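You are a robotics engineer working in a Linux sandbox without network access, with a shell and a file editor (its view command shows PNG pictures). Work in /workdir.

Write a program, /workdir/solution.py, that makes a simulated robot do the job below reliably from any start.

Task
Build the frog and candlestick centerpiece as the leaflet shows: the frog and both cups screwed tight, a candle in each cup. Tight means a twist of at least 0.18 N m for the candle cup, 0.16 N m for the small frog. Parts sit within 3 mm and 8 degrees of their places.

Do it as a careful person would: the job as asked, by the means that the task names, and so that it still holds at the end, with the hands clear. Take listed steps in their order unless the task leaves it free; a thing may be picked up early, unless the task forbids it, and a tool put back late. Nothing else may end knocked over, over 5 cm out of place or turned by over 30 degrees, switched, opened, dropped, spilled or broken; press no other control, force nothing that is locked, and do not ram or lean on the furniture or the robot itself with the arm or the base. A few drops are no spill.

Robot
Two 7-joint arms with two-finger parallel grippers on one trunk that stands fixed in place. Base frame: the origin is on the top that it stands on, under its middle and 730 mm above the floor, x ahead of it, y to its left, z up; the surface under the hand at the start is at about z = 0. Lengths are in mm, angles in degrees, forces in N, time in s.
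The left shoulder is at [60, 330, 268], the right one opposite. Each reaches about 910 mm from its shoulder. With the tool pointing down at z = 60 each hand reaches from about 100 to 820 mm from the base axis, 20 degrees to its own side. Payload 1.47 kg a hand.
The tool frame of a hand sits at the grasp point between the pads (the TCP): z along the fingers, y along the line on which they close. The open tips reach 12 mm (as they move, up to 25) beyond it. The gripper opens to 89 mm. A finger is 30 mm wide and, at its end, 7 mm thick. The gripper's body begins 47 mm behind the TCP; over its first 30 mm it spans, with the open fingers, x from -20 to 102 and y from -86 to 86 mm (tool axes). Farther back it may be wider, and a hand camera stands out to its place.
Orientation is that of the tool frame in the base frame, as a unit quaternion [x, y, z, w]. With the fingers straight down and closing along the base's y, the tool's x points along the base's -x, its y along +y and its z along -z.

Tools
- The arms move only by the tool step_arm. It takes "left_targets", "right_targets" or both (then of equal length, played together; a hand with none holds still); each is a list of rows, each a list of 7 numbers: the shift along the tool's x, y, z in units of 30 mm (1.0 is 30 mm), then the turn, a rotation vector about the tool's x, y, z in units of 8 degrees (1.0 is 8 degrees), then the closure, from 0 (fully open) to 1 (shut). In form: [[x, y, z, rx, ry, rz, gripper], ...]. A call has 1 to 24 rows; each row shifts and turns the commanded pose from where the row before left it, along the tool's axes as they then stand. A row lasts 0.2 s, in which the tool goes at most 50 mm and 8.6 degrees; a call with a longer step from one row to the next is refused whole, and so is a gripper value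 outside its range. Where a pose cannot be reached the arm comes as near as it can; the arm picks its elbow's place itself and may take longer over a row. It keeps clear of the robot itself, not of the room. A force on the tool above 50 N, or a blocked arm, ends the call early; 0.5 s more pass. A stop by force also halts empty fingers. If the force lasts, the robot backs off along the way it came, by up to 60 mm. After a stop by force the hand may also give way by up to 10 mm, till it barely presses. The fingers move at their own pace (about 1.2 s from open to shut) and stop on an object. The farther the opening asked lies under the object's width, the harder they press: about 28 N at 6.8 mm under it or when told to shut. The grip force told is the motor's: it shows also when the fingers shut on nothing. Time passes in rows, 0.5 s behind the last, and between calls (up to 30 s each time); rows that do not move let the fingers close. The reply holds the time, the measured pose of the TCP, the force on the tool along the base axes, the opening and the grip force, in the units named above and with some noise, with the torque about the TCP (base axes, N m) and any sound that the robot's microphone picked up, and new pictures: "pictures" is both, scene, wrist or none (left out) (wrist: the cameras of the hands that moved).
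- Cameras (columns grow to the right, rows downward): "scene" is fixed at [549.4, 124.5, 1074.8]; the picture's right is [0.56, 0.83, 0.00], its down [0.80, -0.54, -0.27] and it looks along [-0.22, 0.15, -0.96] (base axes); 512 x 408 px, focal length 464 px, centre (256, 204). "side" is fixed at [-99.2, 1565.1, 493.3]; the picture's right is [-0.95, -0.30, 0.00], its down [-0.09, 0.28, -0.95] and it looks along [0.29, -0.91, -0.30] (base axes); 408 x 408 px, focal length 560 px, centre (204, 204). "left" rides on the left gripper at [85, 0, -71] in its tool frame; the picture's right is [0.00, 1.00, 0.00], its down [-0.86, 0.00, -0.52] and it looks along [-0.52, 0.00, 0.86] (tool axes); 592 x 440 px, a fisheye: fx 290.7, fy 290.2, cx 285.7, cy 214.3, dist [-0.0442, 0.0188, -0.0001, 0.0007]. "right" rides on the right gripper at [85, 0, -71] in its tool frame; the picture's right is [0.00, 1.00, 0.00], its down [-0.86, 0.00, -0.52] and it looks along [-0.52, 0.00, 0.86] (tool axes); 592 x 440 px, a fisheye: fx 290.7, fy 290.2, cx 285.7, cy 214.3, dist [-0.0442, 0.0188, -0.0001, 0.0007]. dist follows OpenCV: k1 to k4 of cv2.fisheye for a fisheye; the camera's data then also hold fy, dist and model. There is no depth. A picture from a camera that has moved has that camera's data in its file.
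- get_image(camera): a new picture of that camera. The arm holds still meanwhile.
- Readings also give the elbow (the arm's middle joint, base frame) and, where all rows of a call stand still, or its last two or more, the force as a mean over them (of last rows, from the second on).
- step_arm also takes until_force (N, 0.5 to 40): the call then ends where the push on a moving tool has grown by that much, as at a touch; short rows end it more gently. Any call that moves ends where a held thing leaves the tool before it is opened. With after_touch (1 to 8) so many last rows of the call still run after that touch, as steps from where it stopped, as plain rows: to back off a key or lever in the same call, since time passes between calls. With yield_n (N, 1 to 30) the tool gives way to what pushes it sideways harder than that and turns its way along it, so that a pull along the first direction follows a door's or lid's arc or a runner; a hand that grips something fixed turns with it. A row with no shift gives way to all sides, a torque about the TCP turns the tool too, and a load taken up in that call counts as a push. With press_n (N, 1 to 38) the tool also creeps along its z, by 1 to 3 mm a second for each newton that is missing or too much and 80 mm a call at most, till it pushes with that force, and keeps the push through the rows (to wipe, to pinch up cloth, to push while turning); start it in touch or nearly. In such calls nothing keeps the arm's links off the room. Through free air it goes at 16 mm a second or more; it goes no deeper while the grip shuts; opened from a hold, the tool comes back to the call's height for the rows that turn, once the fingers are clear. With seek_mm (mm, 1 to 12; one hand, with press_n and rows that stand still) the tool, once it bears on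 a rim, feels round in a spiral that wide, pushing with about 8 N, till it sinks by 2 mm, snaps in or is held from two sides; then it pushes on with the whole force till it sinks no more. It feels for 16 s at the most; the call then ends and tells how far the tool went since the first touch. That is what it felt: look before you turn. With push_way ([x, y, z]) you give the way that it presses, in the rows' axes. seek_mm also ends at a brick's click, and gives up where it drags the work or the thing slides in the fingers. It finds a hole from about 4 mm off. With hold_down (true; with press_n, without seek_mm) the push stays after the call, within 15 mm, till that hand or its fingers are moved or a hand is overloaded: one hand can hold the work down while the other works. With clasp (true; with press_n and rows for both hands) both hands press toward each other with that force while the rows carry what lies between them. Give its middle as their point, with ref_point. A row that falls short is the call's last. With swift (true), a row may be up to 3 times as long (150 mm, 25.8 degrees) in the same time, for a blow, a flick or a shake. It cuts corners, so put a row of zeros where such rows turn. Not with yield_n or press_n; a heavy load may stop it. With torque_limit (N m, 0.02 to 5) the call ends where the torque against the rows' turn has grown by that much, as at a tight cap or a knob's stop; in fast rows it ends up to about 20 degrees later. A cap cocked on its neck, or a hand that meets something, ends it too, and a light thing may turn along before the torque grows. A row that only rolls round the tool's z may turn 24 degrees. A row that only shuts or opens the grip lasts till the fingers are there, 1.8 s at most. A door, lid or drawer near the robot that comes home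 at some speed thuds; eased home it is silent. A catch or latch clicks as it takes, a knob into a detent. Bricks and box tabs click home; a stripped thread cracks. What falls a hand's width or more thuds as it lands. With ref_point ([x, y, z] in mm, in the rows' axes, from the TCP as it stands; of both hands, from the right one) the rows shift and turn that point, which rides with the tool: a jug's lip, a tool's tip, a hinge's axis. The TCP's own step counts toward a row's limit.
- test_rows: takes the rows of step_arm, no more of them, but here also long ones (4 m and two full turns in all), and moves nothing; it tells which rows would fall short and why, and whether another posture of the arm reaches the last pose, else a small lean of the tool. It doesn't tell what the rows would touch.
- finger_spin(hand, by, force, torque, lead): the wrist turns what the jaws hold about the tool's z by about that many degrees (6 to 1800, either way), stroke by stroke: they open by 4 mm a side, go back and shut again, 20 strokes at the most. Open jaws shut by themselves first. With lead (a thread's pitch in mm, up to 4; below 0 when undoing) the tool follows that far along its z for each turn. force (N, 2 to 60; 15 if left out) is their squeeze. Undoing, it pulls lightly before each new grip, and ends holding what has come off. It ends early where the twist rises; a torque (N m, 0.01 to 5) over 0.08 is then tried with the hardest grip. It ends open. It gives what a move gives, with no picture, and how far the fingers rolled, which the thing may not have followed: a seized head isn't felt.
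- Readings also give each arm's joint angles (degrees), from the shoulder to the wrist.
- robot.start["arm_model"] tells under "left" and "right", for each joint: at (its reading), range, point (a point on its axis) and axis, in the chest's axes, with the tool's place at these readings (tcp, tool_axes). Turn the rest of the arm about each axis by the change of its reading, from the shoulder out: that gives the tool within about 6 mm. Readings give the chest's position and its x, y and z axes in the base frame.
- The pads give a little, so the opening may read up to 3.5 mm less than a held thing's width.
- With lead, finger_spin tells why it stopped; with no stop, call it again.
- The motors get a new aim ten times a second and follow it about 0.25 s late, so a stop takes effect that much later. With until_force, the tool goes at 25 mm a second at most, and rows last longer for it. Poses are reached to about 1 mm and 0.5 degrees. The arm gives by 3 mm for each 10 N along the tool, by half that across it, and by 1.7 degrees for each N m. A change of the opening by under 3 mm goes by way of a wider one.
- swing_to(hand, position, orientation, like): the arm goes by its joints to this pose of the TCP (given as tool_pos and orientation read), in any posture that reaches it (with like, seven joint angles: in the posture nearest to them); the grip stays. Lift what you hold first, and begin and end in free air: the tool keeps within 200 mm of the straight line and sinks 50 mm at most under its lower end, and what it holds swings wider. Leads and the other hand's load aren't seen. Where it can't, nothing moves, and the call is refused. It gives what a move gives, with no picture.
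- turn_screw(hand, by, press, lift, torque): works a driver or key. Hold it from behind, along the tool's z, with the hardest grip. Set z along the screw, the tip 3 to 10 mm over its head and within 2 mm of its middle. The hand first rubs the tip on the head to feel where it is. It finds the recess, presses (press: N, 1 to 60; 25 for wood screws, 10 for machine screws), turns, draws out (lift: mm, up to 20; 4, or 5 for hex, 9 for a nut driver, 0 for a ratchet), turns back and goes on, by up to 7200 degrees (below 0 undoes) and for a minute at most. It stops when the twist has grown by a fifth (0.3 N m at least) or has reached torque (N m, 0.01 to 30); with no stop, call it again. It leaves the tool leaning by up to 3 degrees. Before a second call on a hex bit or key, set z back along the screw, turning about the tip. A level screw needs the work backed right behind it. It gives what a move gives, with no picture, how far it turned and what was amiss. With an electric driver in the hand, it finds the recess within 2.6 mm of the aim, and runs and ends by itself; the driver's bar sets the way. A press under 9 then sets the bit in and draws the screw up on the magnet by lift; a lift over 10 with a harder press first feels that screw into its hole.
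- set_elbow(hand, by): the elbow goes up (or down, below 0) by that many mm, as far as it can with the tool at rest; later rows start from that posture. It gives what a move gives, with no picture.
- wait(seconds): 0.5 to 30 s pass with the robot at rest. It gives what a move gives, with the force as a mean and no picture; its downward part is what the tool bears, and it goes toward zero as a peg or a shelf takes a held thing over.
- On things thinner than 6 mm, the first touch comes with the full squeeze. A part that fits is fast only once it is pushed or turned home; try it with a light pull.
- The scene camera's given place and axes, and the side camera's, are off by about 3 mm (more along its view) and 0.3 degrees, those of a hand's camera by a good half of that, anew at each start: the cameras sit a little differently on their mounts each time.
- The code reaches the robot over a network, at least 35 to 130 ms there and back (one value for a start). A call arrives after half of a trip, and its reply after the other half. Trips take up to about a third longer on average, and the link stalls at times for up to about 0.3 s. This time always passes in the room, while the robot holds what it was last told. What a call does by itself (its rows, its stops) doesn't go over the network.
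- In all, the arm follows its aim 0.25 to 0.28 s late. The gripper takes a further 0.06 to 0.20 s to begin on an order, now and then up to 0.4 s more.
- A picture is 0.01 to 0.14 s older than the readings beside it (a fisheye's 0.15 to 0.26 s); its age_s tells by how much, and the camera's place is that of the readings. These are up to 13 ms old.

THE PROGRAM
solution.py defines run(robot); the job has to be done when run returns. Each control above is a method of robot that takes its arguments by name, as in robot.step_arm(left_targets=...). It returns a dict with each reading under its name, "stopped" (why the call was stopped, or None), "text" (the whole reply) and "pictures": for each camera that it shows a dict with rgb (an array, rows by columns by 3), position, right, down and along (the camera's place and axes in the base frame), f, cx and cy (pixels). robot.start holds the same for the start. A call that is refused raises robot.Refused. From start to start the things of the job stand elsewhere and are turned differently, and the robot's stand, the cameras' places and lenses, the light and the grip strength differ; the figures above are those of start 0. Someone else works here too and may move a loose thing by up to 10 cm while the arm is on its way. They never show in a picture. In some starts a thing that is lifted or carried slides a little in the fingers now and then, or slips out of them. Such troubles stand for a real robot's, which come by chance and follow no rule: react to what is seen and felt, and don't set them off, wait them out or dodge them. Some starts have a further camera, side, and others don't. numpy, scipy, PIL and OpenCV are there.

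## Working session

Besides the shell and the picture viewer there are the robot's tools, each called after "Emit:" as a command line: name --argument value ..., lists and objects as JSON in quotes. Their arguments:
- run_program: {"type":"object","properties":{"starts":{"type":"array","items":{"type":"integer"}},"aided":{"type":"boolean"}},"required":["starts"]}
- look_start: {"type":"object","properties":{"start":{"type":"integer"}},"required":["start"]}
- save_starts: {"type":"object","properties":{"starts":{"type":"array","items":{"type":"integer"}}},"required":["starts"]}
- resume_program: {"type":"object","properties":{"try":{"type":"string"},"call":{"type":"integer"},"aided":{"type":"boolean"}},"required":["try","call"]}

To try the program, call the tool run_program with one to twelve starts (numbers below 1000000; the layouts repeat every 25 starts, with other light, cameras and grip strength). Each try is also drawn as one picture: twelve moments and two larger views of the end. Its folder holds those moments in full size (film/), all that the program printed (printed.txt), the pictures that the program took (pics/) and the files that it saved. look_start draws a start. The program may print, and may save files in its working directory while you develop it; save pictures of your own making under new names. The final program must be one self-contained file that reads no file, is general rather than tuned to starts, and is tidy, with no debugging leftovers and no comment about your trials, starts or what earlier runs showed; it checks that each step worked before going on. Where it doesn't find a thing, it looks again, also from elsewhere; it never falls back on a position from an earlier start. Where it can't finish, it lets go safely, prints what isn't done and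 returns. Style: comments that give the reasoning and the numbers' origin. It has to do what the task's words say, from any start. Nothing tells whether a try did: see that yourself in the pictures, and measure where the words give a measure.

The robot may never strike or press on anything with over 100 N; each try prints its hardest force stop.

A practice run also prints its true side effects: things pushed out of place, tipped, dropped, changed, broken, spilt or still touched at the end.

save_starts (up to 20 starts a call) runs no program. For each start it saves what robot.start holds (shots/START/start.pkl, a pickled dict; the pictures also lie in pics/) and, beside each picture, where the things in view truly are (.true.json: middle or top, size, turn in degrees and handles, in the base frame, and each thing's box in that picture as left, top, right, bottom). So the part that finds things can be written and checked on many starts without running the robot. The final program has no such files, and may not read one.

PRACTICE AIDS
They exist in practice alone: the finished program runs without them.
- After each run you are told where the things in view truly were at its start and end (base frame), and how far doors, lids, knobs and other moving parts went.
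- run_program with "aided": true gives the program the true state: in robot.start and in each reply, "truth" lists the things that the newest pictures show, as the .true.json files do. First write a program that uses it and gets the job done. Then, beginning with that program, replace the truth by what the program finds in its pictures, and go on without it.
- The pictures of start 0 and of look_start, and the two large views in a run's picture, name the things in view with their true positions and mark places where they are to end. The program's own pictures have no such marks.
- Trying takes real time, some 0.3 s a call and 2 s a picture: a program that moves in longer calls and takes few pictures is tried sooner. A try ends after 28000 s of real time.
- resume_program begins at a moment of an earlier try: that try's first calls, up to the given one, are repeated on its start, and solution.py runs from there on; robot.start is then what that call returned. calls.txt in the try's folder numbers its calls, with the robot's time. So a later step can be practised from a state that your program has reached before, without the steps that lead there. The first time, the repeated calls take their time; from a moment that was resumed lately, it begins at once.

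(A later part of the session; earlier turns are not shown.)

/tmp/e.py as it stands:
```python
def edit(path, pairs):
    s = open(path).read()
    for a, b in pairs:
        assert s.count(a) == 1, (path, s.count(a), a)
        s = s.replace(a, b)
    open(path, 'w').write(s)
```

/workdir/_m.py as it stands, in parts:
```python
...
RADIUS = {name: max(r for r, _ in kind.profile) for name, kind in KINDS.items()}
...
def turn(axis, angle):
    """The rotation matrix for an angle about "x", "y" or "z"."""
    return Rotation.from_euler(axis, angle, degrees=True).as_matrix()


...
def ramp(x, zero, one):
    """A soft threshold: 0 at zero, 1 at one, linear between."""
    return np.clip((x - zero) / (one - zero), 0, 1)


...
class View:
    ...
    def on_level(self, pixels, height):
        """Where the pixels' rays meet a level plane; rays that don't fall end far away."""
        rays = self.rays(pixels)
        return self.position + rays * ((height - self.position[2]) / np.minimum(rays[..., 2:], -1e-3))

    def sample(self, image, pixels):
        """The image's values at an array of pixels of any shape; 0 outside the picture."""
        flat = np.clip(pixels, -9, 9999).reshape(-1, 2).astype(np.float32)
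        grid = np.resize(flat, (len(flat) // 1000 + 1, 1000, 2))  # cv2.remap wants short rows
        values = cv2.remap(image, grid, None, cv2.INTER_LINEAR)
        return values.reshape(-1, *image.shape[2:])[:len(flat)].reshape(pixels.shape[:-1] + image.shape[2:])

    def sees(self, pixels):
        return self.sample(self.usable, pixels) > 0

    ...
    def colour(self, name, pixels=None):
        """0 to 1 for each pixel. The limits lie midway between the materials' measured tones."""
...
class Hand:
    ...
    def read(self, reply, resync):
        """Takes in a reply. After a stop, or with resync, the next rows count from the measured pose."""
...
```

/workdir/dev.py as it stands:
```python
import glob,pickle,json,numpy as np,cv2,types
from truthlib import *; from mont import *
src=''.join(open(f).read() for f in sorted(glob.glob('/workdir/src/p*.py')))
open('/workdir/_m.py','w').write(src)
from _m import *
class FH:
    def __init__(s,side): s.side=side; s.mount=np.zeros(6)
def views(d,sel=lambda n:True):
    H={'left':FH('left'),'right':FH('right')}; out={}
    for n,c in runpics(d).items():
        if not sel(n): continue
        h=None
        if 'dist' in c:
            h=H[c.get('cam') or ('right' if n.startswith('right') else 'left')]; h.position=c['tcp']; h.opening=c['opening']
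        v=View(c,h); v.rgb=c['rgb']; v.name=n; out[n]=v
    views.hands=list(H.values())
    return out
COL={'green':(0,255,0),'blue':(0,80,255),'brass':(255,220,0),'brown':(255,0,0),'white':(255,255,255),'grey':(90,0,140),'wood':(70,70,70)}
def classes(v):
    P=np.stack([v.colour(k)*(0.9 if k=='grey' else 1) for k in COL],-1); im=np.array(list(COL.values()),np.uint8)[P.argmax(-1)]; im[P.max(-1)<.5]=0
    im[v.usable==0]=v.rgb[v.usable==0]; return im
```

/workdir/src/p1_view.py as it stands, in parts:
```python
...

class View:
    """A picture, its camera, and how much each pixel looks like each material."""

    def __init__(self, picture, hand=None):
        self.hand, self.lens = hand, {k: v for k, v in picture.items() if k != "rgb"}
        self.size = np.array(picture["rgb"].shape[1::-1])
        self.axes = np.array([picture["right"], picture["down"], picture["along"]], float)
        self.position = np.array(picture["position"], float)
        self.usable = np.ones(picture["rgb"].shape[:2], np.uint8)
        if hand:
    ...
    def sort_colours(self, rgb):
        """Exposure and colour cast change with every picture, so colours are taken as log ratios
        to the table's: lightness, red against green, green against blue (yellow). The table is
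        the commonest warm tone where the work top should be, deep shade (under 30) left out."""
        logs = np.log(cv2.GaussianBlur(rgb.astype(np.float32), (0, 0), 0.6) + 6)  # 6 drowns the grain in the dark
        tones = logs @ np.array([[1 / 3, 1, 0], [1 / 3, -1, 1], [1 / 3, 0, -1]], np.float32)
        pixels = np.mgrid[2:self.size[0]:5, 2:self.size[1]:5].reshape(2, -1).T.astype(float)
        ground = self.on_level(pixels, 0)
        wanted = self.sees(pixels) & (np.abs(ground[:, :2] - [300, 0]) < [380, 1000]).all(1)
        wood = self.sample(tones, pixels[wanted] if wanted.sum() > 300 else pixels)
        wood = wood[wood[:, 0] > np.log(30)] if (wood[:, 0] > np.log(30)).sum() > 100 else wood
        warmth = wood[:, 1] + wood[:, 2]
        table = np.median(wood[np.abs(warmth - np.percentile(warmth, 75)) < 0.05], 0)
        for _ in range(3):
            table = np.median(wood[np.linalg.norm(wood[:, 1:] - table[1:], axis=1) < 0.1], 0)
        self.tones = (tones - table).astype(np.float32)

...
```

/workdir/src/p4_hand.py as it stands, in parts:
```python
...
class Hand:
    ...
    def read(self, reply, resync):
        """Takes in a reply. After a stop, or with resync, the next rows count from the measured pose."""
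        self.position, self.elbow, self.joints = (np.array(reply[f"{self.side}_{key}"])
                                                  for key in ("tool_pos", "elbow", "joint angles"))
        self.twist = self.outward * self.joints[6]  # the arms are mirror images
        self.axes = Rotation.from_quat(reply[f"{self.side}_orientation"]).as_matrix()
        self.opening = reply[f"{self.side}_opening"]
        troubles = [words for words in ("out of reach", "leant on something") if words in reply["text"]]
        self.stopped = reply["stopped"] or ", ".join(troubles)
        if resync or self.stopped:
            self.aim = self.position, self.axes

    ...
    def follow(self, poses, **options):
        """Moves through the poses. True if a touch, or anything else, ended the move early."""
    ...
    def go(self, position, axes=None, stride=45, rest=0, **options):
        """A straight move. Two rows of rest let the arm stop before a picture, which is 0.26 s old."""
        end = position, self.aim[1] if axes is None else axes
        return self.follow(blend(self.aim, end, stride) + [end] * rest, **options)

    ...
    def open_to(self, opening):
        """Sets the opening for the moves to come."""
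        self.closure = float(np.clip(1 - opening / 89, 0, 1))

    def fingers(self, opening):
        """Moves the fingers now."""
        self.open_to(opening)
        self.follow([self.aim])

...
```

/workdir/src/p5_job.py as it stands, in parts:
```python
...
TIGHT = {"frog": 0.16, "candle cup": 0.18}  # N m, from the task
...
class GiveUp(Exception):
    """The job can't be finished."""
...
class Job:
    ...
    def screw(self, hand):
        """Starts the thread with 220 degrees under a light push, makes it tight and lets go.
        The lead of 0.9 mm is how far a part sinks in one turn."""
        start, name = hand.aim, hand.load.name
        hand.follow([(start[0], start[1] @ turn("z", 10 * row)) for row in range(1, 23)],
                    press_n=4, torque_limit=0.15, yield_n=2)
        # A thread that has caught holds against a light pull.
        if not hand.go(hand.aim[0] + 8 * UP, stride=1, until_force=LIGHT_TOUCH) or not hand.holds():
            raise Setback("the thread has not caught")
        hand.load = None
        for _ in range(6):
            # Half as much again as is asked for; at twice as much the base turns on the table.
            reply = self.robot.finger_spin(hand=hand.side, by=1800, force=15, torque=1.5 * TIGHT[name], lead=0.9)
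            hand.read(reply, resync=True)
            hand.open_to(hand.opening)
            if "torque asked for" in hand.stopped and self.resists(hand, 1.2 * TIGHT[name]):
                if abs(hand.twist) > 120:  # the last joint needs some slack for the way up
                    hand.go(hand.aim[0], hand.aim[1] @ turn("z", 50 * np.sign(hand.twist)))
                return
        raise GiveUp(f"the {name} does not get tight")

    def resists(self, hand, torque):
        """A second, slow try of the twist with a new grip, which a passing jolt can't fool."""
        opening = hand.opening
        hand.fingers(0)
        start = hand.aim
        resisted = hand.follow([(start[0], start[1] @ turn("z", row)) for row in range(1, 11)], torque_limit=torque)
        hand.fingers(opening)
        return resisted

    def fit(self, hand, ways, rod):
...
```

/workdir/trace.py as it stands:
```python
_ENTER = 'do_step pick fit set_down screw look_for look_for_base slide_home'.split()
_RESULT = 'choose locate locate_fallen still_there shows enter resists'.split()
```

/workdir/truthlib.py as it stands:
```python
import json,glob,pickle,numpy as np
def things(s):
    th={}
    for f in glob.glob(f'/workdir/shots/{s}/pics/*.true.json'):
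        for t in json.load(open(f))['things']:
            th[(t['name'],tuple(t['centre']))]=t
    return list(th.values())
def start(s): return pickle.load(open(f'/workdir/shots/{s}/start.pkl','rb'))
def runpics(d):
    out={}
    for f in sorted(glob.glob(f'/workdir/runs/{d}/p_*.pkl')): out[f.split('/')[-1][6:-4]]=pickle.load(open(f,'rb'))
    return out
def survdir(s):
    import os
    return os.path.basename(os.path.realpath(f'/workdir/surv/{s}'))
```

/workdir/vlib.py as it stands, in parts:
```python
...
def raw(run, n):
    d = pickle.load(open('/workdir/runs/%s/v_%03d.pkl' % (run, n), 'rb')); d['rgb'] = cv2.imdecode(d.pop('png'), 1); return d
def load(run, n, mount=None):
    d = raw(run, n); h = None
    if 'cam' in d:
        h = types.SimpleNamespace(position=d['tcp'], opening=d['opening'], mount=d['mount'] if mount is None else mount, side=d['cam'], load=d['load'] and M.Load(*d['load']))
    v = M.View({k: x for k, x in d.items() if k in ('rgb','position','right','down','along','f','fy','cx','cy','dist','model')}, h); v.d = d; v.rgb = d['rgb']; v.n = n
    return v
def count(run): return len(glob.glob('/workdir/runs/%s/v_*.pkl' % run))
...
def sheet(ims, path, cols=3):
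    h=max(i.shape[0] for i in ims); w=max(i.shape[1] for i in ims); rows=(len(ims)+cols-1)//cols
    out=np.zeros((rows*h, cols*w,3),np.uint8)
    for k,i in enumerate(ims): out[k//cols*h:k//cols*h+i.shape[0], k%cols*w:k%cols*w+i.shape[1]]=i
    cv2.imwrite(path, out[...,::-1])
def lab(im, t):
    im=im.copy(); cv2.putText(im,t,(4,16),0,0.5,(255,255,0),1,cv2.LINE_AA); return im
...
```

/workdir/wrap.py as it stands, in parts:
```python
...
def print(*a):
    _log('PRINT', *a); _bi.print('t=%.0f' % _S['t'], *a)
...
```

```bash
cd /workdir; cat > t_weak.py <<'EOF'
import re,sys
for r in sys.argv[1:]:
    L=open(f'runs/{r}/log.txt').read().split('\n')
    i=next(i for i,l in enumerate(L) if 'PHASE A' in l)
    print('=====',r); print(L[i-1][:200]); out=''
    for l in L[i:]:
        m=re.search(r'turned ([-\d.]+) of ([-\d.]+)  T ([-\d.]+)  lag ([-\d.]+) (STOP)?',l)
        if m:
            if abs(float(m.group(2)))>60: out+=' |rw| '
            else: out+=' %s:%s(%s)%s'%(m.group(1)[:-1],m.group(3),m.group(4)[:-1],'!' if m.group(5) else '')
        elif re.search('PHASE|SPEED|FREE|rest$|slow$',l): print(out); out=l[12:]
        elif ' fing ' in l: print(out); out=''; print(l[12:260])
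    print(out)
EOF
python3 t_weak.py 037_start46 037_start14 037_start10
```

```text
===== 037_start46
 196  353.4     r fing by=900 force=15 lead=0.9 [348.8 -40.5 164.2] F [-0.2 -0.2  0.3] T0.02 op 46.4 0.1 q [ 28 117] ['fingers rolled: 900.0', 'strokes: 6']

PHASE A |rw|  15.0:0.02(-0.1) 14.8:0.01(-0.0) 15.0:0.04(-0.0) 14.8:0.04(0.0) 15.0:0.00(0.0) 15.0:0.03(-0.0) 14.8:0.03(0.1) 15.1:0.03(0.0) 15.1:0.04(-0.0) 14.7:0.03(0.2) 15.3:0.01(-0.1) 14.8:0.04(0.0) |rw|  14.8:0.01(0.1) 15.1:0.02(0.0) 14.9:-0.01(0.0) 14.9:0.06(0.0) 15.0:0.04(0.0) 14.9:0.00(0.0) 14.8:-0.05(0.1) 15.2:0.01(-0.0) 14.8:0.01(0.0) 14.8:0.09(0.1) 14.9:0.09(0.2) 15.0:0.19(0.2)
PHASE B rest 0.1:0.12(0.1) -0.0:0.04(0.1) 0.0:-0.01(0.1) 0.0:0.05(0.1)
slow 1.8:0.21(0.2) 2.0:0.15(0.2) 1.6:0.13(0.5) 1.9:0.24(0.5) 2.0:0.21(0.5) 2.0:0.23(0.4) 2.3:0.15(0.1) 1.7:0.28(0.4)
rest 0.2:0.15(0.2) 0.0:0.10(0.2) 0.0:0.07(0.2) 0.1:0.12(0.0) 0.0:0.03(0.0)
SPEED 1 limit 0.18 |rw|  -0.1:0.01(-0.1) 1.0:-0.08(0.0)! -0.1:-0.11(0.1) -0.1:-0.03(0.2)
SPEED 1 limit 0.22 0.0:-0.09(0.1) 6.5:-0.15(0.0)! -0.1:-0.06(0.1) -0.1:-0.05(0.2)
SPEED 1 limit 0.27 0.0:0.05(0.3) 9.8:0.13(0.5) 0.0:0.13(0.5) 0.0:0.06(0.5)
SPEED 2 limit 0.18 0.0:0.01(0.5) 1.6:-0.11(0.0)! -0.1:-0.10(0.1) -0.1:-0.04(0.2)
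SPEED 2 limit 0.22 0.0:-0.04(0.2) 14.0:-0.07(0.0)! 0.0:-0.04(0.0) -0.1:-0.06(0.1)
SPEED 2 limit 0.27 0.0:-0.06(0.0) 19.6:0.13(0.3) 0.0:0.09(0.3) -0.0:0.08(0.3)
SPEED 4 limit 0.18 0.0:-0.01(0.2) 10.7:-0.12(0.0)! -0.0:-0.06(0.0) -0.0:-0.04(0.1)
SPEED 4 limit 0.22 0.0:0.06(0.0) 31.5:0.16(0.5) 0.0:0.02(0.5) 0.0:0.03(0.5)
SPEED 4 limit 0.27 |rw|  0.0:0.04(0.0) 31.5:0.14(0.4) 0.0:0.10(0.4) 0.0:0.13(0.4)
SPEED 8 limit 0.18 0.0:-0.05(0.3) 7.2:-0.11(0.0)! -0.1:-0.07(0.1) 0.0:-0.03(0.1)
SPEED 8 limit 0.22 0.0:-0.02(0.2) 39.6:0.15(0.6) 0.1:0.11(0.4) 0.0:0.06(0.4)
SPEED 8 limit 0.27 0.0:-0.10(-0.0) 39.4:0.14(0.4) 0.1:0.08(0.3) 0.0:0.05(0.3)
FREE SLIP 2 |rw|  5.3:0.21(0.6) 6.0:0.18(0.6) 6.1:0.12(0.4) 6.1:0.15(0.3) 5.6:0.14(0.6) 6.0:0.12(0.6) 5.9:0.19(0.6) 6.0:0.16(0.6)
FREE SLIP 5 14.7:0.13(0.4) 14.9:0.24(0.5) 15.3:0.08(0.2) 14.7:0.16(0.4) 15.1:0.14(0.3) 14.9:0.20(0.3) 15.0:0.15(0.3) 14.9:0.20(0.3) |rw| 
    r fing by=200 force=15 torque=0.2 lead=0.1 [344.1 -41.1 160.9] F [ 0.3  0.7 -1.1] T-0.01 op 46.8 0.1 q [  16 -100] ['fingers rolled: 2.0', 'strokes: 2', 'stopped: the twist at the wrist rose to the torque asked for']

    r fing by=200 force=15 torque=0.22 lead=0.1 [337.  -32.  161.7] F [-0.7  0.   0. ] T0.02 op 45.8 0.0 q [ 32 102] ['fingers rolled: 200.0', 'strokes: 3']
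 |rw| 
    r fing by=200 force=15 torque=0.24 lead=0.1 [342.7 -34.7 157.7] F [ 0.6 -0.5 -0.3] T0.02 op 0.0 15.5 q [25 36] ['fingers rolled: 151.0', 'strokes: 3', 'stopped: the grip shut on nothing']
 |rw| 
    r fing by=200 force=15 torque=0.2 lead=0.1 [342.8 -35.1 157.7] F [ 0.5  0.3 -0.1] T0.02 op 0.0 16.5 q [  17 -110] ['fingers rolled: 0.0', 'strokes: 0', 'stopped: the jaws are shut, and hold nothing']

    r fing by=200 force=15 torque=0.22 lead=0.1 [342.7 -35.1 157.6] F [ 0.4  0.8 -1. ] T-0.01 op 0.0 16.5 q [  17 -110] ['fingers rolled: 0.0', 'strokes: 0', 'stopped: the jaws are shut, and hold nothing']

    r fing by=200 force=15 torque=0.24 lead=0.1 [342.7 -35.1 157.5] F [-0.4  0.2  0.4] T0.00 op 0.2 15.7 q [  17 -110] ['fingers rolled: 0.0', 'strokes: 0', 'stopped: the jaws are shut, and hold nothing']

===== 037_start14
 205  403.6     r fing by=900 force=15 lead=0.9 [373.9 -41.4 169.2] F [ 0.3 -0.3 -0.7] T0.00 op 46.7 0.0 q [ 19 118] ['fingers rolled: 900.0', 'strokes: 6']

PHASE A |rw|  15.1:0.01(-0.2) 14.8:0.06(-0.0) 14.8:0.02(0.0) 15.0:0.03(0.0) 15.2:-0.02(-0.2) 14.9:0.01(-0.2) 14.9:0.02(-0.1) 14.9:0.05(-0.0) 15.0:0.04(-0.1) 14.9:0.03(-0.0) 15.0:-0.03(-0.1) 15.2:0.06(-0.3) |rw|  15.2:-0.02(-0.3) 14.7:0.02(-0.0) 15.3:-0.02(-0.3) 14.7:0.01(-0.1) 14.8:-0.03(-0.0) 15.0:-0.01(-0.0) 15.0:0.02(-0.1) 14.8:0.05(0.0) 15.3:0.05(-0.2) 14.4:0.09(0.2) 14.9:0.14(0.3)
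PHASE B rest 0.1:0.12(0.2) 0.0:0.03(0.2) 0.0:0.03(0.2) 0.1:0.04(0.1)
slow 1.7:0.19(0.3) 1.8:0.18(0.5) 1.9:0.28(0.5) 2.2:0.20(0.3) 1.8:0.27(0.4) 1.8:0.24(0.5) 2.2:0.21(0.3) 2.3:0.13(-0.0)
rest 0.1:0.10(-0.1) 0.0:0.12(-0.1) 0.0:0.10(-0.1) 0.0:0.09(-0.1) 0.0:0.08(-0.1)
SPEED 1 limit 0.18 |rw|  0.0:0.03(-0.1) 1.2:-0.17(0.0)! 0.0:-0.09(0.0) -0.1:-0.08(0.1)
SPEED 1 limit 0.22 0.0:-0.01(0.1) 0.5:-0.16(0.0)! -0.1:-0.12(0.1) 0.0:-0.10(0.1)
SPEED 1 limit 0.27 0.0:0.03(0.1) 9.9:0.17(0.2) 0.0:0.11(0.2) 0.1:0.11(0.1)
SPEED 2 limit 0.18 0.0:0.00(0.1) 8.9:-0.28(0.0)! -0.1:-0.16(0.1) -0.1:-0.07(0.2)
SPEED 2 limit 0.22 0.0:0.00(0.2) 1.9:-0.25(0.0)! -0.2:-0.19(0.2) -0.1:-0.14(0.3)
SPEED 2 limit 0.27 0.0:-0.01(0.3) 1.1:-0.29(0.0)! -0.2:-0.18(0.2) -0.0:-0.13(0.3)
SPEED 4 limit 0.18 0.0:-0.06(0.3) 0.6:-0.21(0.0)! -0.1:-0.15(0.1) -0.0:-0.07(0.1)
SPEED 4 limit 0.22 0.0:0.05(0.6) 0.6:-0.17(0.0)! -0.1:-0.12(0.1) -0.1:-0.05(0.2)
SPEED 4 limit 0.27 0.0:-0.01(0.2) 1.9:-0.21(0.0)! -0.0:-0.15(0.0) -0.1:-0.07(0.1)
SPEED 8 limit 0.18 0.0:-0.01(0.1) 0.7:-0.23(0.0)! -0.1:-0.18(0.1) 0.0:-0.07(0.1)
SPEED 8 limit 0.22 0.0:-0.03(0.6) 6.3:-0.08(0.0)! -0.1:-0.06(0.1) 0.0:-0.05(0.1)
SPEED 8 limit 0.27 0.0:-0.01(0.1) 22.5:-0.15(0.0)! -0.1:-0.08(0.1) -0.0:-0.09(0.1)
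FREE SLIP 2 5.9:0.17(0.8) 6.0:0.25(0.7) 5.7:0.13(0.9) 6.2:0.16(0.6) 5.8:0.23(0.8) 5.8:0.22(1.0) 5.9:0.26(1.0) 6.1:0.20(0.9)
FREE SLIP 5 |rw|  14.4:0.17(1.0) 15.0:0.14(0.9) 15.0:0.14(0.9) 14.6:0.24(1.2) 15.4:0.12(0.8) 14.6:0.26(1.2) 15.5:0.17(0.7) 15.0:0.24(0.6) |rw| 
    r fing by=200 force=15 torque=0.2 lead=0.1 [371.6 -42.  168.7] F [-0.3 -0.3 -0.2] T0.01 op 46.0 0.1 q [  15 -106] ['fingers rolled: 2.0', 'strokes: 2', 'stopped: the twist at the wrist rose to the torque asked for']

    r fing by=200 force=15 torque=0.22 lead=0.1 [367.4 -39.  169.4] F [-0.2  0.4  0.5] T0.00 op 47.0 0.1 q [25 94] ['fingers rolled: 200.0', 'strokes: 2']
 |rw| 
    r fing by=200 force=15 torque=0.24 lead=0.1 [367.  -38.8 168.5] F [0.2 0.1 0.9] T0.01 op 46.2 0.1 q [  16 -102] ['fingers rolled: 1.0', 'strokes: 2', 'stopped: the twist at the wrist rose to the torque asked for']

    r fing by=200 force=15 torque=0.2 lead=0.1 [367.5 -39.2 168.3] F [-0.7  0.1 -0.3] T-0.01 op 47.1 0.1 q [  16 -101] ['fingers rolled: 1.0', 'strokes: 2', 'stopped: the twist at the wrist rose to the torque asked for']

    r fing by=200 force=15 torque=0.22 lead=0.1 [368.  -39.4 168.1] F [0.3 0.1 0.6] T0.01 op 47.1 0.0 q [  16 -100] ['fingers rolled: 1.0', 'strokes: 2', 'stopped: the twist at the wrist rose to the torque asked for']

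    r fing by=200 force=15 torque=0.24 lead=0.1 [368.8 -40.  167.9] F [-0.5 -0.1  0.7] T-0.01 op 46.9 0.0 q [ 17 -78] ['fingers rolled: 17.0', 'strokes: 2', 'stopped: the twist at the wrist rose to the torque asked for']

===== 037_start10
 215  391.2     l fing by=900 force=15 lead=0.9 [ 333.7 -234.1  164. ] F [-0.4  0.1  1.1] T-0.04 op 45.5 0.0 q [  40 -105] ['fingers rolled: 900.0', 'strokes: 6']

PHASE A |rw|  15.0:0.02(-0.0) 15.0:0.02(-0.1) 14.7:0.00(0.1) 15.3:0.03(-0.1) 14.7:0.04(0.1) 14.9:-0.02(0.1) 15.1:-0.01(0.0) 15.1:0.06(-0.1) 15.0:0.02(-0.1) 14.7:0.05(0.0) 14.9:0.02(0.1) 15.2:0.03(-0.1) |rw|  14.8:0.06(0.1) 14.8:0.04(0.2) 15.0:0.03(0.2) 15.2:0.05(-0.0) 14.9:0.00(0.0) 14.8:-0.04(0.2) 15.3:0.06(-0.1) 14.7:0.00(0.1) 15.2:0.07(-0.1) 14.6:0.03(0.2) 14.7:0.19(0.4)
PHASE B rest 0.1:0.11(0.3) 0.1:0.06(0.1) 0.0:0.06(0.1) 0.0:0.03(0.1)
slow 1.5:0.20(0.5) 2.0:0.20(0.5) 2.2:0.18(0.3) 1.9:0.29(0.4) 1.8:0.27(0.5) 1.8:0.30(0.7) 1.9:0.30(0.8) 2.1:0.34(0.6)
rest 0.2:0.21(0.4) 0.1:0.15(0.3) 0.1:0.15(0.1) 0.0:0.07(0.1) 0.0:0.08(0.1)
SPEED 1 limit 0.18 |rw|  0.0:0.04(-0.1) 0.5:-0.20(0.0)! -0.1:-0.17(0.1) -0.1:-0.09(0.2)
SPEED 1 limit 0.22 -0.1:0.02(0.5) 0.5:-0.15(0.0)! -0.1:-0.18(0.1) 0.0:-0.08(0.1)
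SPEED 1 limit 0.27 0.1:0.00(0.1) 0.5:-0.20(0.0)! -0.0:-0.13(0.0) -0.1:-0.12(0.1)
SPEED 2 limit 0.18 0.0:-0.01(0.5) 0.3:-0.22(0.0)! 0.0:-0.12(-0.0) -0.1:-0.13(0.1)
SPEED 2 limit 0.22 0.0:0.03(0.1) 0.2:-0.12(0.0)! -0.1:-0.15(0.1) -0.1:-0.16(0.2)
SPEED 2 limit 0.27 0.0:0.01(0.2) 0.5:-0.26(0.0)! -0.2:-0.01(0.2) 0.0:-0.01(0.2)
SPEED 4 limit 0.18 -0.0:-0.02(0.2) 0.5:-0.16(0.0)! -0.1:-0.11(0.1) -0.1:-0.09(0.2)
SPEED 4 limit 0.22 0.0:-0.02(0.4) 0.9:-0.21(0.0)! -0.1:-0.18(0.1) -0.1:-0.12(0.2)
SPEED 4 limit 0.27 0.0:0.02(0.2) 0.9:-0.21(0.0)! -0.2:-0.20(0.2) 0.0:-0.14(0.2)
SPEED 8 limit 0.18 0.0:0.01(0.3) 1.3:-0.17(0.0)! -0.1:-0.14(0.1) -0.1:-0.07(0.2)
SPEED 8 limit 0.22 0.0:0.07(0.5) 4.1:-0.14(0.0)! 0.0:-0.10(0.0) 0.0:-0.10(0.0)
SPEED 8 limit 0.27 0.0:0.01(0.0) 3.6:-0.19(0.0)! -0.1:-0.13(0.1) -0.1:-0.11(0.2)
FREE SLIP 2 5.6:0.21(0.6) 5.8:0.18(0.7) 5.7:0.35(1.0) 6.3:0.23(0.7) 6.0:0.28(0.6) 5.9:0.12(0.6) 5.9:0.20(0.7) 6.3:0.15(0.4)
FREE SLIP 5 14.4:0.32(0.9) 15.4:0.25(0.5) 14.6:0.35(0.8) 15.4:0.14(0.3) 15.4:-0.04(-0.1) 14.5:0.02(0.3) 6.5:-0.01(0.0)! 15.1:0.02(-0.1) |rw| 
    l fing by=200 force=15 torque=0.2 lead=0.1 [ 330.6 -235.3  163.7] F [0.  0.1 0.2] T-0.01 op 0.1 22.4 q [  3 100] ['fingers rolled: 0.0', 'strokes: 0', 'stopped: the jaws are shut, and hold nothing']

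    l fing by=200 force=15 torque=0.22 lead=0.1 [ 330.9 -235.5  163.4] F [ 0.3 -0.5 -0.3] T0.00 op 0.0 20.2 q [  3 100] ['fingers rolled: 0.0', 'strokes: 0', 'stopped: the jaws are shut, and hold nothing']

    l fing by=200 force=15 torque=0.24 lead=0.1 [ 330.9 -235.6  163.7] F [-0.3  0.1  0.1] T-0.02 op 0.0 22.0 q [  3 100] ['fingers rolled: 0.0', 'strokes: 0', 'stopped: the jaws are shut, and hold nothing']

    l fing by=200 force=15 torque=0.2 lead=0.1 [ 331.  -235.6  163.6] F [ 0.1  0.7 -0.7] T0.00 op 0.2 22.6 q [  3 100] ['fingers rolled: 0.0', 'strokes: 0', 'stopped: the jaws are shut, and hold nothing']

    l fing by=200 force=15 torque=0.22 lead=0.1 [ 331.  -235.7  163.4] F [-0.1 -0.2 -0.2] T-0.03 op 0.1 17.8 q [  3 100] ['fingers rolled: 0.0', 'strokes: 0', 'stopped: the jaws are shut, and hold nothing']

    l fing by=200 force=15 torque=0.24 lead=0.1 [ 330.8 -235.4  163.3] F [0.  0.7 0.1] T0.02 op 0.1 14.9 q [  3 100] ['fingers rolled: 0.0', 'strokes: 0', 'stopped: the jaws are shut, and hold nothing']
```

```bash
cd /workdir && cat > /tmp/e1.py <<'EOF'
import sys; sys.path.insert(0,'/tmp')
from e import edit
edit('src/p4_hand.py', [
('''        self.opening = reply[f"{self.side}_opening"]
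''','''        self.opening, self.pinch = reply[f"{self.side}_opening"], reply[f"{self.side}_finger_force"]
''')])
edit('src/p5_job.py', [
('''        hand.load = None
        for _ in range(6):
            # Half as much again as is asked for; at twice as much the base turns on the table.
            reply = self.robot.finger_spin(hand=hand.side, by=1800, force=15, torque=1.5 * TIGHT[name], lead=0.9)
            hand.read(reply, resync=True)
            hand.open_to(hand.opening)
            if "torque asked for" in hand.stopped and self.resists(hand, 1.2 * TIGHT[name]):
                if abs(hand.twist) > 120:  # the last joint needs some slack for the way up
                    hand.go(hand.aim[0], hand.aim[1] @ turn("z", 50 * np.sign(hand.twist)))
                return
        raise GiveUp(f"the {name} does not get tight")

    def resists(self, hand, torque):
        """A second, slow try of the twist with a new grip, which a passing jolt can't fool."""
        opening = hand.opening
        hand.fingers(0)
        start = hand.aim
        resisted = hand.follow([(start[0], start[1] @ turn("z", row)) for row in range(1, 11)], torque_limit=torque)
        hand.fingers(opening)
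        return resisted
''','''        # Half as much again as is asked for; at twice as much the base turns on the table. But no
        # more than two pads with a friction of 0.29 pass on, as slipping pads shove the base about.
        torque = min(1.5 * TIGHT[name], 2 * 0.29 * hand.pinch * RADIUS[name] / 1000)
        hand.load = None
        seated = any(self.spin_down(hand, torque) and self.resists(hand, 0.7 * TIGHT[name]) for _ in range(5))
        # A weak grip gains a little with each new hold, so the margin is given up only bit by bit.
        if not (seated and any(self.resists(hand, margin * TIGHT[name]) for margin in (1.2, 1.2, 1.2, 1.1, 1.1, 1, 1))):
            raise GiveUp(f"the {name} does not get tight")

    def spin_down(self, hand, torque):
        """Turns the part on, stroke by stroke. True if that ended at this twist."""
        hand.read(self.robot.finger_spin(hand=hand.side, by=1800, force=15, torque=torque, lead=0.9), resync=True)
        hand.open_to(hand.opening)
        return "torque asked for" in hand.stopped

    def resists(self, hand, torque):
        """A slow try of the twist with a new grip, which a passing jolt can't fool."""
        opening = hand.opening
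        if abs(hand.twist) > 120:  # the last joint needs some slack, for this and for the way up
            hand.go(hand.aim[0], hand.aim[1] @ turn("z", 50 * np.sign(hand.twist)))
        hand.fingers(0)
        start = hand.aim
        hand.follow([(start[0], start[1] @ turn("z", row)) for row in range(1, 21)], torque_limit=torque)
        resisted = "torque grew" in hand.stopped
        hand.fingers(opening)
        return resisted
''')])
EOF
python3 /tmp/e1.py; sed -i "s/_RESULT = 'choose/_RESULT = 'spin_down choose/" trace.py; cat vlib.py; grep -n "PRINT\|= shows\|= locate" runs/030_start43/log.txt | cut -c1-170 | head -70
```

```text
import pickle, cv2, numpy as np, glob, types, re
import dev
from dev import *
import _m as M
def raw(run, n):
    d = pickle.load(open('/workdir/runs/%s/v_%03d.pkl' % (run, n), 'rb')); d['rgb'] = cv2.imdecode(d.pop('png'), 1); return d
def load(run, n, mount=None):
    d = raw(run, n); h = None
    if 'cam' in d:
        h = types.SimpleNamespace(position=d['tcp'], opening=d['opening'], mount=d['mount'] if mount is None else mount, side=d['cam'], load=d['load'] and M.Load(*d['load']))
    v = M.View({k: x for k, x in d.items() if k in ('rgb','position','right','down','along','f','fy','cx','cy','dist','model')}, h); v.d = d; v.rgb = d['rgb']; v.n = n
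    return v
def count(run): return len(glob.glob('/workdir/runs/%s/v_*.pkl' % run))
def dots(im, px, col=(255,0,0), s=1):
    for p in px*s + (s-1)/2: cv2.circle(im, (int(round(p[0]*16)), int(round(p[1]*16))), 16, col, -1, cv2.LINE_AA, 4)
def sheet(ims, path, cols=3):
    h=max(i.shape[0] for i in ims); w=max(i.shape[1] for i in ims); rows=(len(ims)+cols-1)//cols
    out=np.zeros((rows*h, cols*w,3),np.uint8)
    for k,i in enumerate(ims): out[k//cols*h:k//cols*h+i.shape[0], k%cols*w:k%cols*w+i.shape[1]]=i
    cv2.imwrite(path, out[...,::-1])
def lab(im, t):
    im=im.copy(); cv2.putText(im,t,(4,16),0,0.5,(255,255,0),1,cv2.LINE_AA); return im
if __name__=='__main__':
    import sys
    run=sys.argv[1]; ns=[int(a) for a in sys.argv[2:]]
    sheet([lab(raw(run,n)['rgb'],'%s %d t=%.0f'%(run,n,raw(run,n)['t'])) for n in ns],'/workdir/view/s.png',2 if len(ns)<5 else 3)
35:  55  102.7   = locate pic24 Part(finial foot [  96.9 -433.2] 0.73) -> True
67:  81  137.3   = shows (pic28) finial foot middle -> True
74:  85  144.1   = locate pic29 Part(tapered stem [ 455.4 -132.9] 0.76) -> True
103: 108  175.2   = shows (pic33) tapered stem middle -> True
111: 113  184.2   = locate pic34 Part(finial collar [114.8 -65.8] 0.82) -> True
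146: 142  227.7   = shows (pic38) finial collar middle -> True
154: 147  233.5   = locate pic39 Part(finial ball [ 501.3 -674.5] 0.61) -> True
185: 172  268.3   = shows (pic43) finial ball middle -> True
193: 177  275.5   = locate pic44 Part(frog [ 254.3 -649.1] 0.73) -> True
202: 185  288.4 PRINT frog: the frog does not sit right in the grip
207: 189  293.7   = locate pic46 Part(frog [ 253.6 -647.9] 0.73) -> True
249: 225  449.7   = locate pic52 Part(round foot [ 353.  -639.8] 0.51) -> True
280: 250  482.6   = shows (pic56) round foot tall -> False
314: 308  617.4   = shows (pic82, pic83, pic84) round foot tall -> True
320: 312  622.4   = locate pic85 Part(ball bead [ 250.8 -573.8] 0.59) -> False
322: 313  624.1 PRINT ball bead: the ball bead is not where it was
332: 323  647.1   = locate pic89 Part(ball bead [ 248.8 -514. ] 0.66) -> True
367: 352  688.1   = shows (pic93) ball bead tall -> True
374: 356  694.9   = locate pic94 Part(vase spindle [ 157.6 -735.3] 0.51) -> False
376: 357  696.6 PRINT vase spindle: the vase spindle is not where it was
412: 414  829.3   = locate pic120 Part(vase spindle [312.1  37.4] 0.87) -> True
446: 441  864.5   = shows (pic124) vase spindle tall -> False
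481: 497 1006.2   = locate pic150 Part(vase spindle [ 389.5 -730.9] 0.78) -> False
483: 498 1007.8 PRINT vase spindle: the vase spindle is not where it was
518: 554 1119.3   = locate pic176 Part(vase spindle [ 388.8 -730.4] 0.73) -> True
550: 579 1155.6 PRINT vase spindle: the vase spindle does not go down
575: 597 1179.8 PRINT vase spindle: the vase spindle does not go down
603: 619 1212.6 PRINT vase spindle: the vase spindle does not go down
628: 643 1268.0   = locate pic187 Part(vase spindle [212.7  60.1] 1.21) -> True
659: 667 1302.9 PRINT vase spindle: the vase spindle does not go down
685: 686 1328.0 PRINT vase spindle: the vase spindle does not go down
707: 702 1349.2 PRINT vase spindle: the vase spindle does not go down
733: 727 1406.8   = locate pic198 Part(vase spindle [410.9  99.5] 1.20) -> True
765: 752 1440.9 PRINT vase spindle: the vase spindle does not go down
788: 769 1466.7 PRINT vase spindle: the vase spindle does not go down
813: 787 1497.4 PRINT vase spindle: the vase spindle does not go down
835: 808 1539.0   = locate pic209 Part(vase spindle [171.9  61.5] 1.04) -> True
873: 838 1585.1 PRINT vase spindle: the vase spindle does not go down
897: 856 1608.7 PRINT vase spindle: the vase spindle does not go down
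918: 871 1631.6 PRINT vase spindle: the vase spindle does not go down
930: 881 1648.6 PRINT Stopped: GiveUp('the vase spindle could not be put on the tall rod')
933: 883 1655.9 PRINT Not done: vase spindle on the tall rod, spacer ring on the tall rod, spool spindle on the tall rod, drip pan on the tall rod, round foot on the shor
```

```bash
cd /workdir && sed -i 's/if abs(hand.twist) > 120:  # the last joint needs some slack, for this/if abs(hand.twist) > 110:  # the last joint needs some slack, for this/' src/p5_job.py && cat > t_over.py <<'EOF'
from vlib import *
import sys
run=sys.argv[1]; ims=[]
for n in map(int,sys.argv[2:]):
    v=load(run,n); ims.append(lab(v.rgb,'%d'%n))
    c=np.zeros_like(v.rgb,float)
    for name,col in dict(wood=(90,60,30),green=(0,255,0),blue=(0,0,255),brass=(255,200,0),brown=(255,0,0),white=(255,255,255)).items():
        c=np.maximum(c,v.colour(name)[...,None]*np.array(col))
    ims.append((c*v.usable[...,None]).astype(np.uint8))
sheet([cv2.resize(i,None,fx=0.75,fy=0.75,interpolation=cv2.INTER_AREA) for i in ims],'view/s.png',4)
EOF
python3 t_over.py 030_start43 14 16 20 56 85 94 124 150
```

```text
(no output)
```

View /workdir/view/s.png

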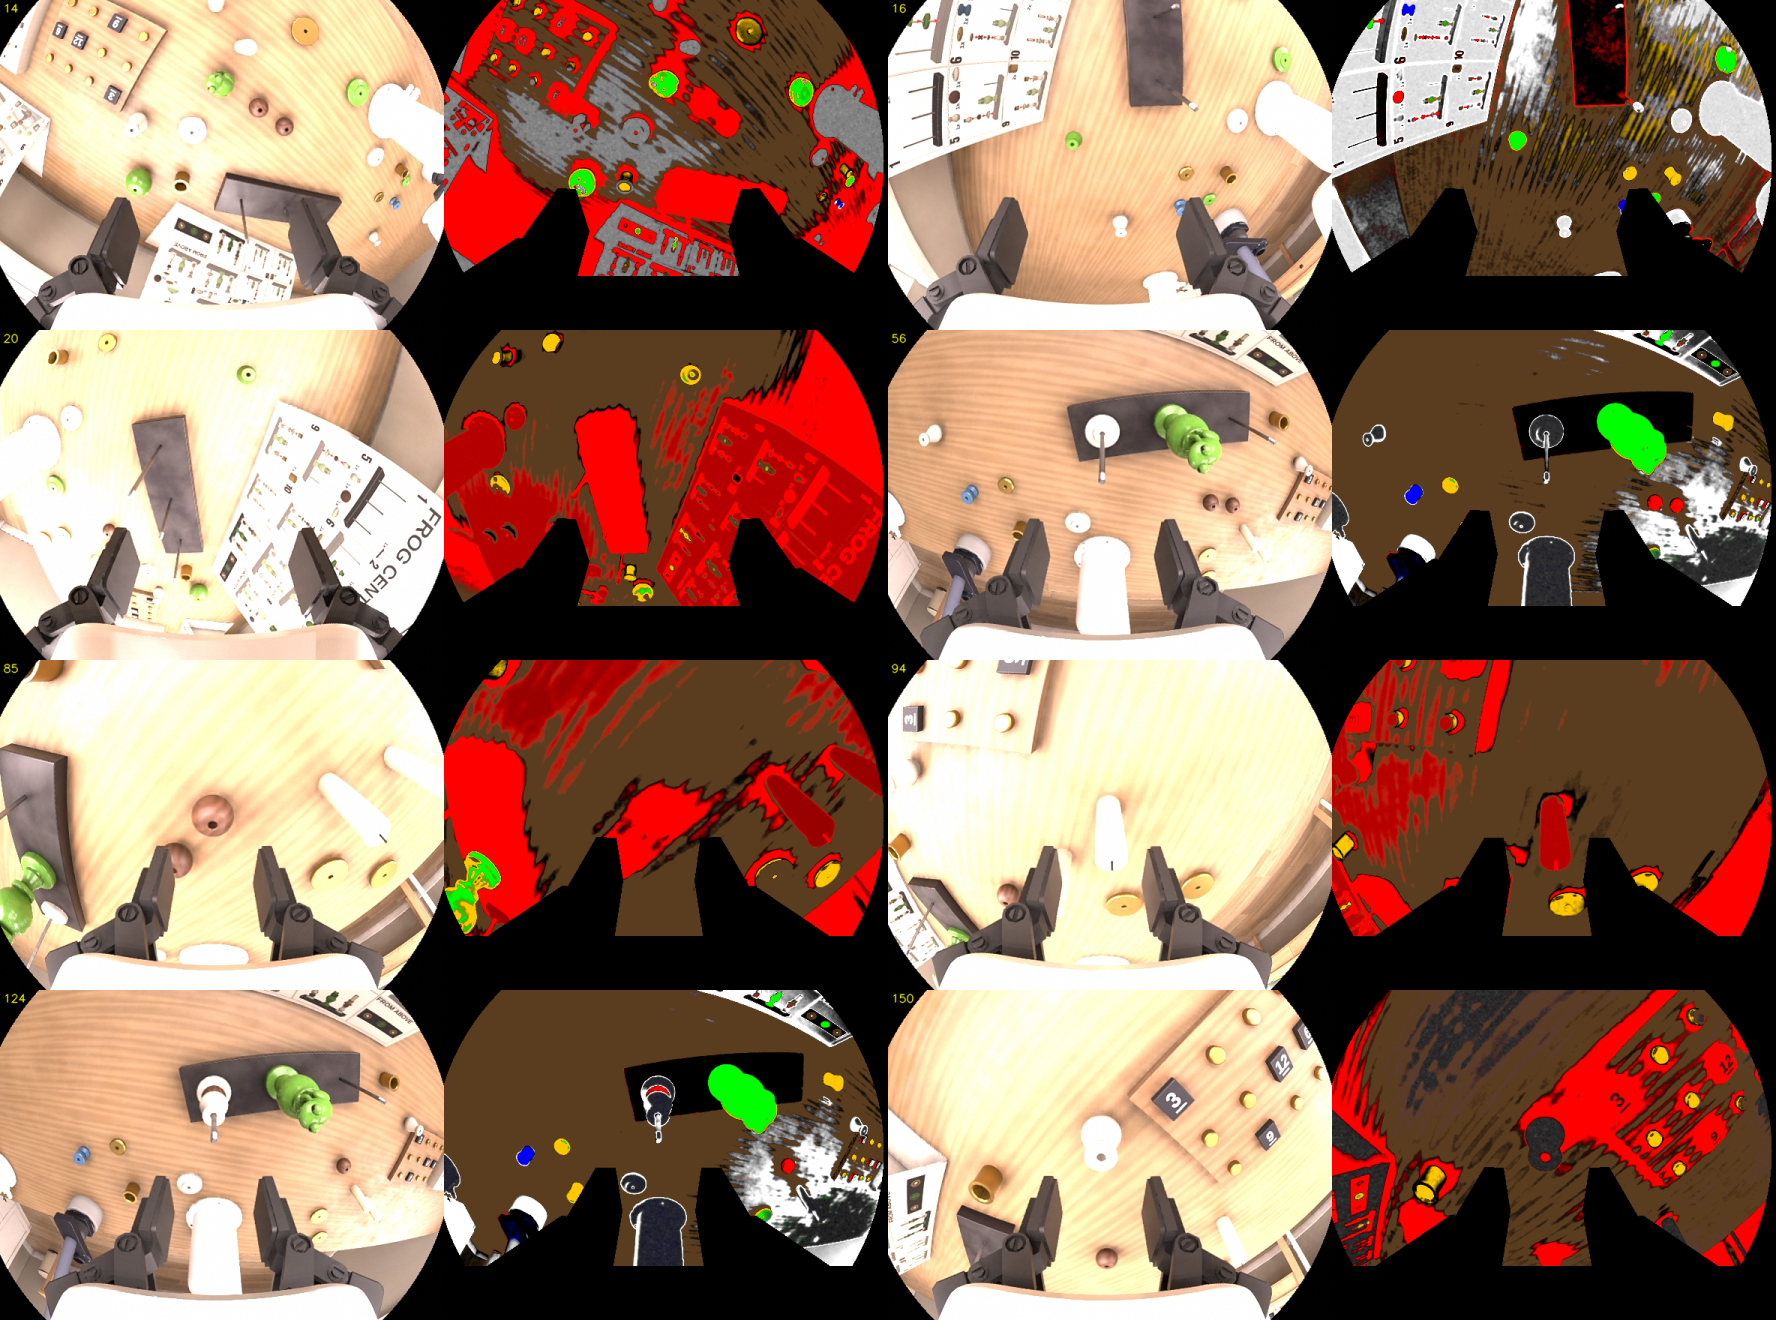

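```bash
cd /workdir && python3 - <<'EOF'
from vlib import *
for n in (85,94,56,20):
    v=load('030_start43',n); rgb=cv2.GaussianBlur(v.rgb.astype(np.float32),(0,0),0.6)
    px=np.mgrid[2:v.size[0]:3,2:v.size[1]:3].reshape(2,-1).T.astype(float)
    g=v.on_level(px,0); w=v.sees(px)&(np.abs(g[:,:2]-[300,0])<[380,1000]).all(1)
    c=v.sample(rgb,px[w])
    print(n,'unclipped share',(c.max(1)<248).mean().round(2))
    for lo in range(110,256,12):
        s=c[(c[:,2]>=lo)&(c[:,2]<lo+12)]
        if len(s)>20: print('  B',lo,len(s),np.median(s,0).round(),'sd',s.std(0).round(1))
# how common is clipping on the table, all runs
import glob
out=[]
for r in sorted(glob.glob('runs/0[23]*_start*')):
    r=r[5:]
    if count(r)<30 or r[:3] not in('024','025','026','027','030','021','022','023'): continue
    for cam,ns in (('l',(3,6,9)),('r',(14,17,20))):
        sh=[]
        for n in ns:
            v=load(r,n); px=np.mgrid[2:v.size[0]:6,2:v.size[1]:6].reshape(2,-1).T.astype(float)
            g=v.on_level(px,0); w=v.sees(px)&(np.abs(g[:,:2]-[250,0])<[250,800]).all(1)
            c=v.sample(v.rgb,px[w]); sh.append((c[:,0]>248).mean())
        out.append((round(float(np.mean(sh)),2),r,cam))
print(len(out),sorted(out)[::-1][:14])
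EOF
```

```text
85 unclipped share 0.16
  B 110 440 [141. 123. 116.] sd [33.  22.2  3.4]
  B 122 425 [160. 140. 127.] sd [36.9 27.3  3.4]
  B 134 383 [238. 181. 140.] sd [35.8 26.8  3.6]
  B 146 501 [253. 199. 153.] sd [26.8 24.1  3.5]
  B 158 764 [254. 217. 165.] sd [19.7 17.5  3.5]
  B 170 1655 [254. 232. 177.] sd [10.1 12.1  3.4]
  B 182 2711 [254. 248. 189.] sd [5.6 9.8 3.4]
  B 194 3802 [255. 254. 200.] sd [1.8 3.9 3.3]
  B 206 2590 [255. 255. 211.] sd [0.8 1.8 3.4]
  B 218 1723 [255. 255. 223.] sd [0.5 0.7 3.4]
  B 230 996 [255. 255. 235.] sd [0.8 1.2 3.6]
  B 242 928 [255. 255. 249.] sd [0.6 0.7 4. ]
  B 254 703 [255. 255. 255.] sd [0.3 0.3 0.3]
94 unclipped share 0.08
  B 110 206 [228. 176. 117.] sd [37.3 32.3  3.2]
  B 122 196 [215. 165. 129.] sd [35.  30.1  3.4]
  B 134 191 [197. 163. 139.] sd [34.4 22.2  3.4]
  B 146 226 [242. 189. 153.] sd [35.4 24.3  3.4]
  B 158 301 [253. 210. 166.] sd [29.1 22.2  3.3]
  B 170 470 [254. 230. 177.] sd [12.  14.6  3.3]
  B 182 1135 [254. 249. 189.] sd [5.2 9.4 3.4]
  B 194 2777 [255. 254. 201.] sd [2.1 4.5 3.4]
  B 206 4117 [255. 255. 212.] sd [1.6 2.6 3.5]
  B 218 3302 [255. 255. 223.] sd [1.1 1.4 3.4]
  B 230 1963 [255. 255. 235.] sd [1.4 1.8 3.5]
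  B 242 1716 [255. 254. 250.] sd [0.8 0.9 3.8]
  B 254 890 [255. 255. 255.] sd [0.3 0.3 0.3]
56 unclipped share 0.58
  B 110 1244 [212. 158. 118.] sd [17.2 16.1  3.2]
  B 122 3080 [228. 171. 129.] sd [13.9 10.1  3.4]
  B 134 3670 [244. 183. 140.] sd [10.3  7.3  3.4]
  B 146 3153 [253. 195. 151.] sd [9.3 7.4 3.4]
  B 158 1472 [254. 206. 162.] sd [12.   9.4  3.5]
  B 170 683 [254. 220. 175.] sd [15.4 12.2  3.5]
  B 182 378 [254. 229. 187.] sd [18.  15.   3.4]
  B 194 289 [253. 236. 199.] sd [18.4 16.9  3.3]
  B 206 253 [253. 236. 212.] sd [22.8 18.4  3.6]
  B 218 250 [254. 249. 224.] sd [6.7 8.9 3.5]
  B 230 390 [255. 254. 236.] sd [1.8 3.2 3.1]
  B 242 396 [255. 254. 252.] sd [3.  2.4 3.5]
  B 254 485 [255. 255. 255.] sd [0.3 0.3 0.3]
20 unclipped share 0.17
  B 110 572 [138. 119. 116.] sd [33.3 22.4  3.4]
  B 122 545 [153. 133. 128.] sd [36.8 22.4  3.4]
  B 134 414 [173. 149. 139.] sd [40.7 29.7  3.2]
  B 146 302 [250. 198. 152.] sd [30.6 28.3  3.6]
  B 158 414 [252. 209. 165.] sd [22.8 19.   3.4]
  B 170 502 [254. 225. 176.] sd [12.1 13.   3.5]
  B 182 659 [254. 240. 188.] sd [ 8.7 11.7  3.4]
  B 194 1501 [254. 254. 201.] sd [4.3 7.3 3.4]
  B 206 2249 [254. 254. 212.] sd [3.  4.9 3.4]
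  B 218 1798 [255. 254. 224.] sd [2.5 3.8 3.4]
  B 230 1396 [254. 254. 236.] sd [2.2 3.2 3.4]
  B 242 2042 [254. 254. 252.] sd [0.9 1.1 3.7]
  B 254 2369 [255. 255. 255.] sd [0.3 0.3 0.3]
116 [(0.6, '030_start43', 'r'), (0.02, '030_start42', 'r'), (0.02, '030_start42', 'l'), (0.02, '030_start41', 'l'), (0.02, '030_start38', 'l'), (0.02, '025_start28', 'l'), (0.02, '023_start2', 'l'), (0.01, '030_start48', 'r'), (0.01, '030_start47', 'r'), (0.01, '030_start47', 'l'), (0.01, '030_start46', 'r'), (0.01, '030_start46', 'l'), (0.01, '030_start39', 'l'), (0.01, '030_start38', 'r')]
```

```bash
cd /workdir && cat t_surv2.py dev.py
```

```text
import sys, types, pickle, glob, time, numpy as np
import vlib, _m as M
def views(run, ns):
    out=[]; H={s:types.SimpleNamespace(side=s,mount=np.zeros(6)) for s in ('left','right')}
    for n in ns:
        d=vlib.raw(run,n); h=None
        if 'cam' in d: h=H[d['cam']]; h.position=d['tcp']; h.opening=d['opening']
        out.append(M.View({k:x for k,x in d.items() if k in ('rgb','position','right','down','along','f','fy','cx','cy','dist','model')},h))
    return out
for run in sys.argv[1:]:
    V=views(run,range(1,24)); names=[n for n,_ in M.STEPS]
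    s=M.sight_parts(V,set(names)); P=M.take_stock(s,names); old=vlib.raw(run,24)['parts']
    bad=[(p.name,p.foot.round()) for p in P if not any(n==p.name and M.apart(f,p.foot)<8 for n,f,a in old)]
    print(run,len(P),len(old),'diff',bad,'far',[(p.name,p.foot[:2].round().tolist(),round(p.score,2)) for p in s if abs(p.foot[1])>1000],flush=True)
import glob,pickle,json,numpy as np,cv2,types
from truthlib import *; from mont import *
src=''.join(open(f).read() for f in sorted(glob.glob('/workdir/src/p*.py')))
open('/workdir/_m.py','w').write(src)
from _m import *
class FH:
    def __init__(s,side): s.side=side; s.mount=np.zeros(6)
def views(d,sel=lambda n:True):
    H={'left':FH('left'),'right':FH('right')}; out={}
    for n,c in runpics(d).items():
        if not sel(n): continue
        h=None
        if 'dist' in c:
            h=H[c.get('cam') or ('right' if n.startswith('right') else 'left')]; h.position=c['tcp']; h.opening=c['opening']
        v=View(c,h); v.rgb=c['rgb']; v.name=n; out[n]=v
    views.hands=list(H.values())
    return out
COL={'green':(0,255,0),'blue':(0,80,255),'brass':(255,220,0),'brown':(255,0,0),'white':(255,255,255),'grey':(90,0,140),'wood':(70,70,70)}
def classes(v):
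    P=np.stack([v.colour(k)*(0.9 if k=='grey' else 1) for k in COL],-1); im=np.array(list(COL.values()),np.uint8)[P.argmax(-1)]; im[P.max(-1)<.5]=0
    im[v.usable==0]=v.rgb[v.usable==0]; return im
```

```bash
cd /workdir && cat > /tmp/e1.py <<'EOF'
import sys; sys.path.insert(0,'/tmp')
from e import edit
edit('src/p1_view.py', [
('''        logs = np.log(cv2.GaussianBlur(rgb.astype(np.float32), (0, 0), 0.6) + 6)  # 6 drowns the grain in the dark
''','''        logs = np.log(unburn(cv2.GaussianBlur(rgb.astype(np.float32), (0, 0), 0.6)) + 6)  # 6 drowns the grain
'''),
('''class View:
''','''def unburn(rgb):
    """Makes up for overexposure that cuts off red, then green, over much of the table. Wood has 1.3
    times as much green as blue and as much red again; for white things, whose blue is cut off too, 1.12."""
    red, green, blue = np.moveaxis(rgb, -1, 0)
    if ((red > 250) & (blue < 225)).mean() < 0.1:
        return rgb
    green = np.maximum(green, (green > 250) * blue * (1.3 - 0.18 * ramp(blue, 240, 252)))
    red = np.maximum(red, (red > 250) * green * np.minimum(green / (blue + 1), 1.3))
    return np.dstack([red, green, blue])


class View:
''')])
EOF
python3 /tmp/e1.py; python3 t_over.py 030_start43 14 16 20 56 85 94 124 150; python3 - <<'EOF'
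from vlib import *
import glob
out=[]
for r in sorted(glob.glob('runs/0[23]*_start*')):
    r=r[5:]
    if count(r)<30 or r[:3] not in('025','027','030'): continue
    sh=[]
    for n in range(1,count(r),4):
        d=raw(r,n); x=d['rgb']; sh.append(((x[...,0]>250)&(x[...,2]<225)).mean())
    out.append((round(float(np.max(sh)),3),r))
    if '43' in r: print(np.round(sh,2))
print(sorted(out)[::-1][:10])
EOF
```

```text
[0.   0.   0.   0.38 0.06 0.33 0.56 0.54 0.15 0.41 0.25 0.53 0.3  0.53
 0.37 0.   0.   0.   0.34 0.44 0.38 0.51 0.47 0.12 0.36 0.   0.   0.41
 0.46 0.34 0.63 0.36 0.   0.   0.   0.34 0.46 0.33 0.42 0.   0.   0.25
 0.04 0.34 0.45 0.41 0.   0.3  0.24 0.   0.36 0.43 0.52 0.27]
[(0.632, '030_start43'), (0.059, '025_start31'), (0.039, '030_start38'), (0.036, '030_start47'), (0.008, '030_start46'), (0.007, '030_start48'), (0.007, '030_start41'), (0.007, '025_start30'), (0.006, '025_start26'), (0.003, '025_start35')]
```

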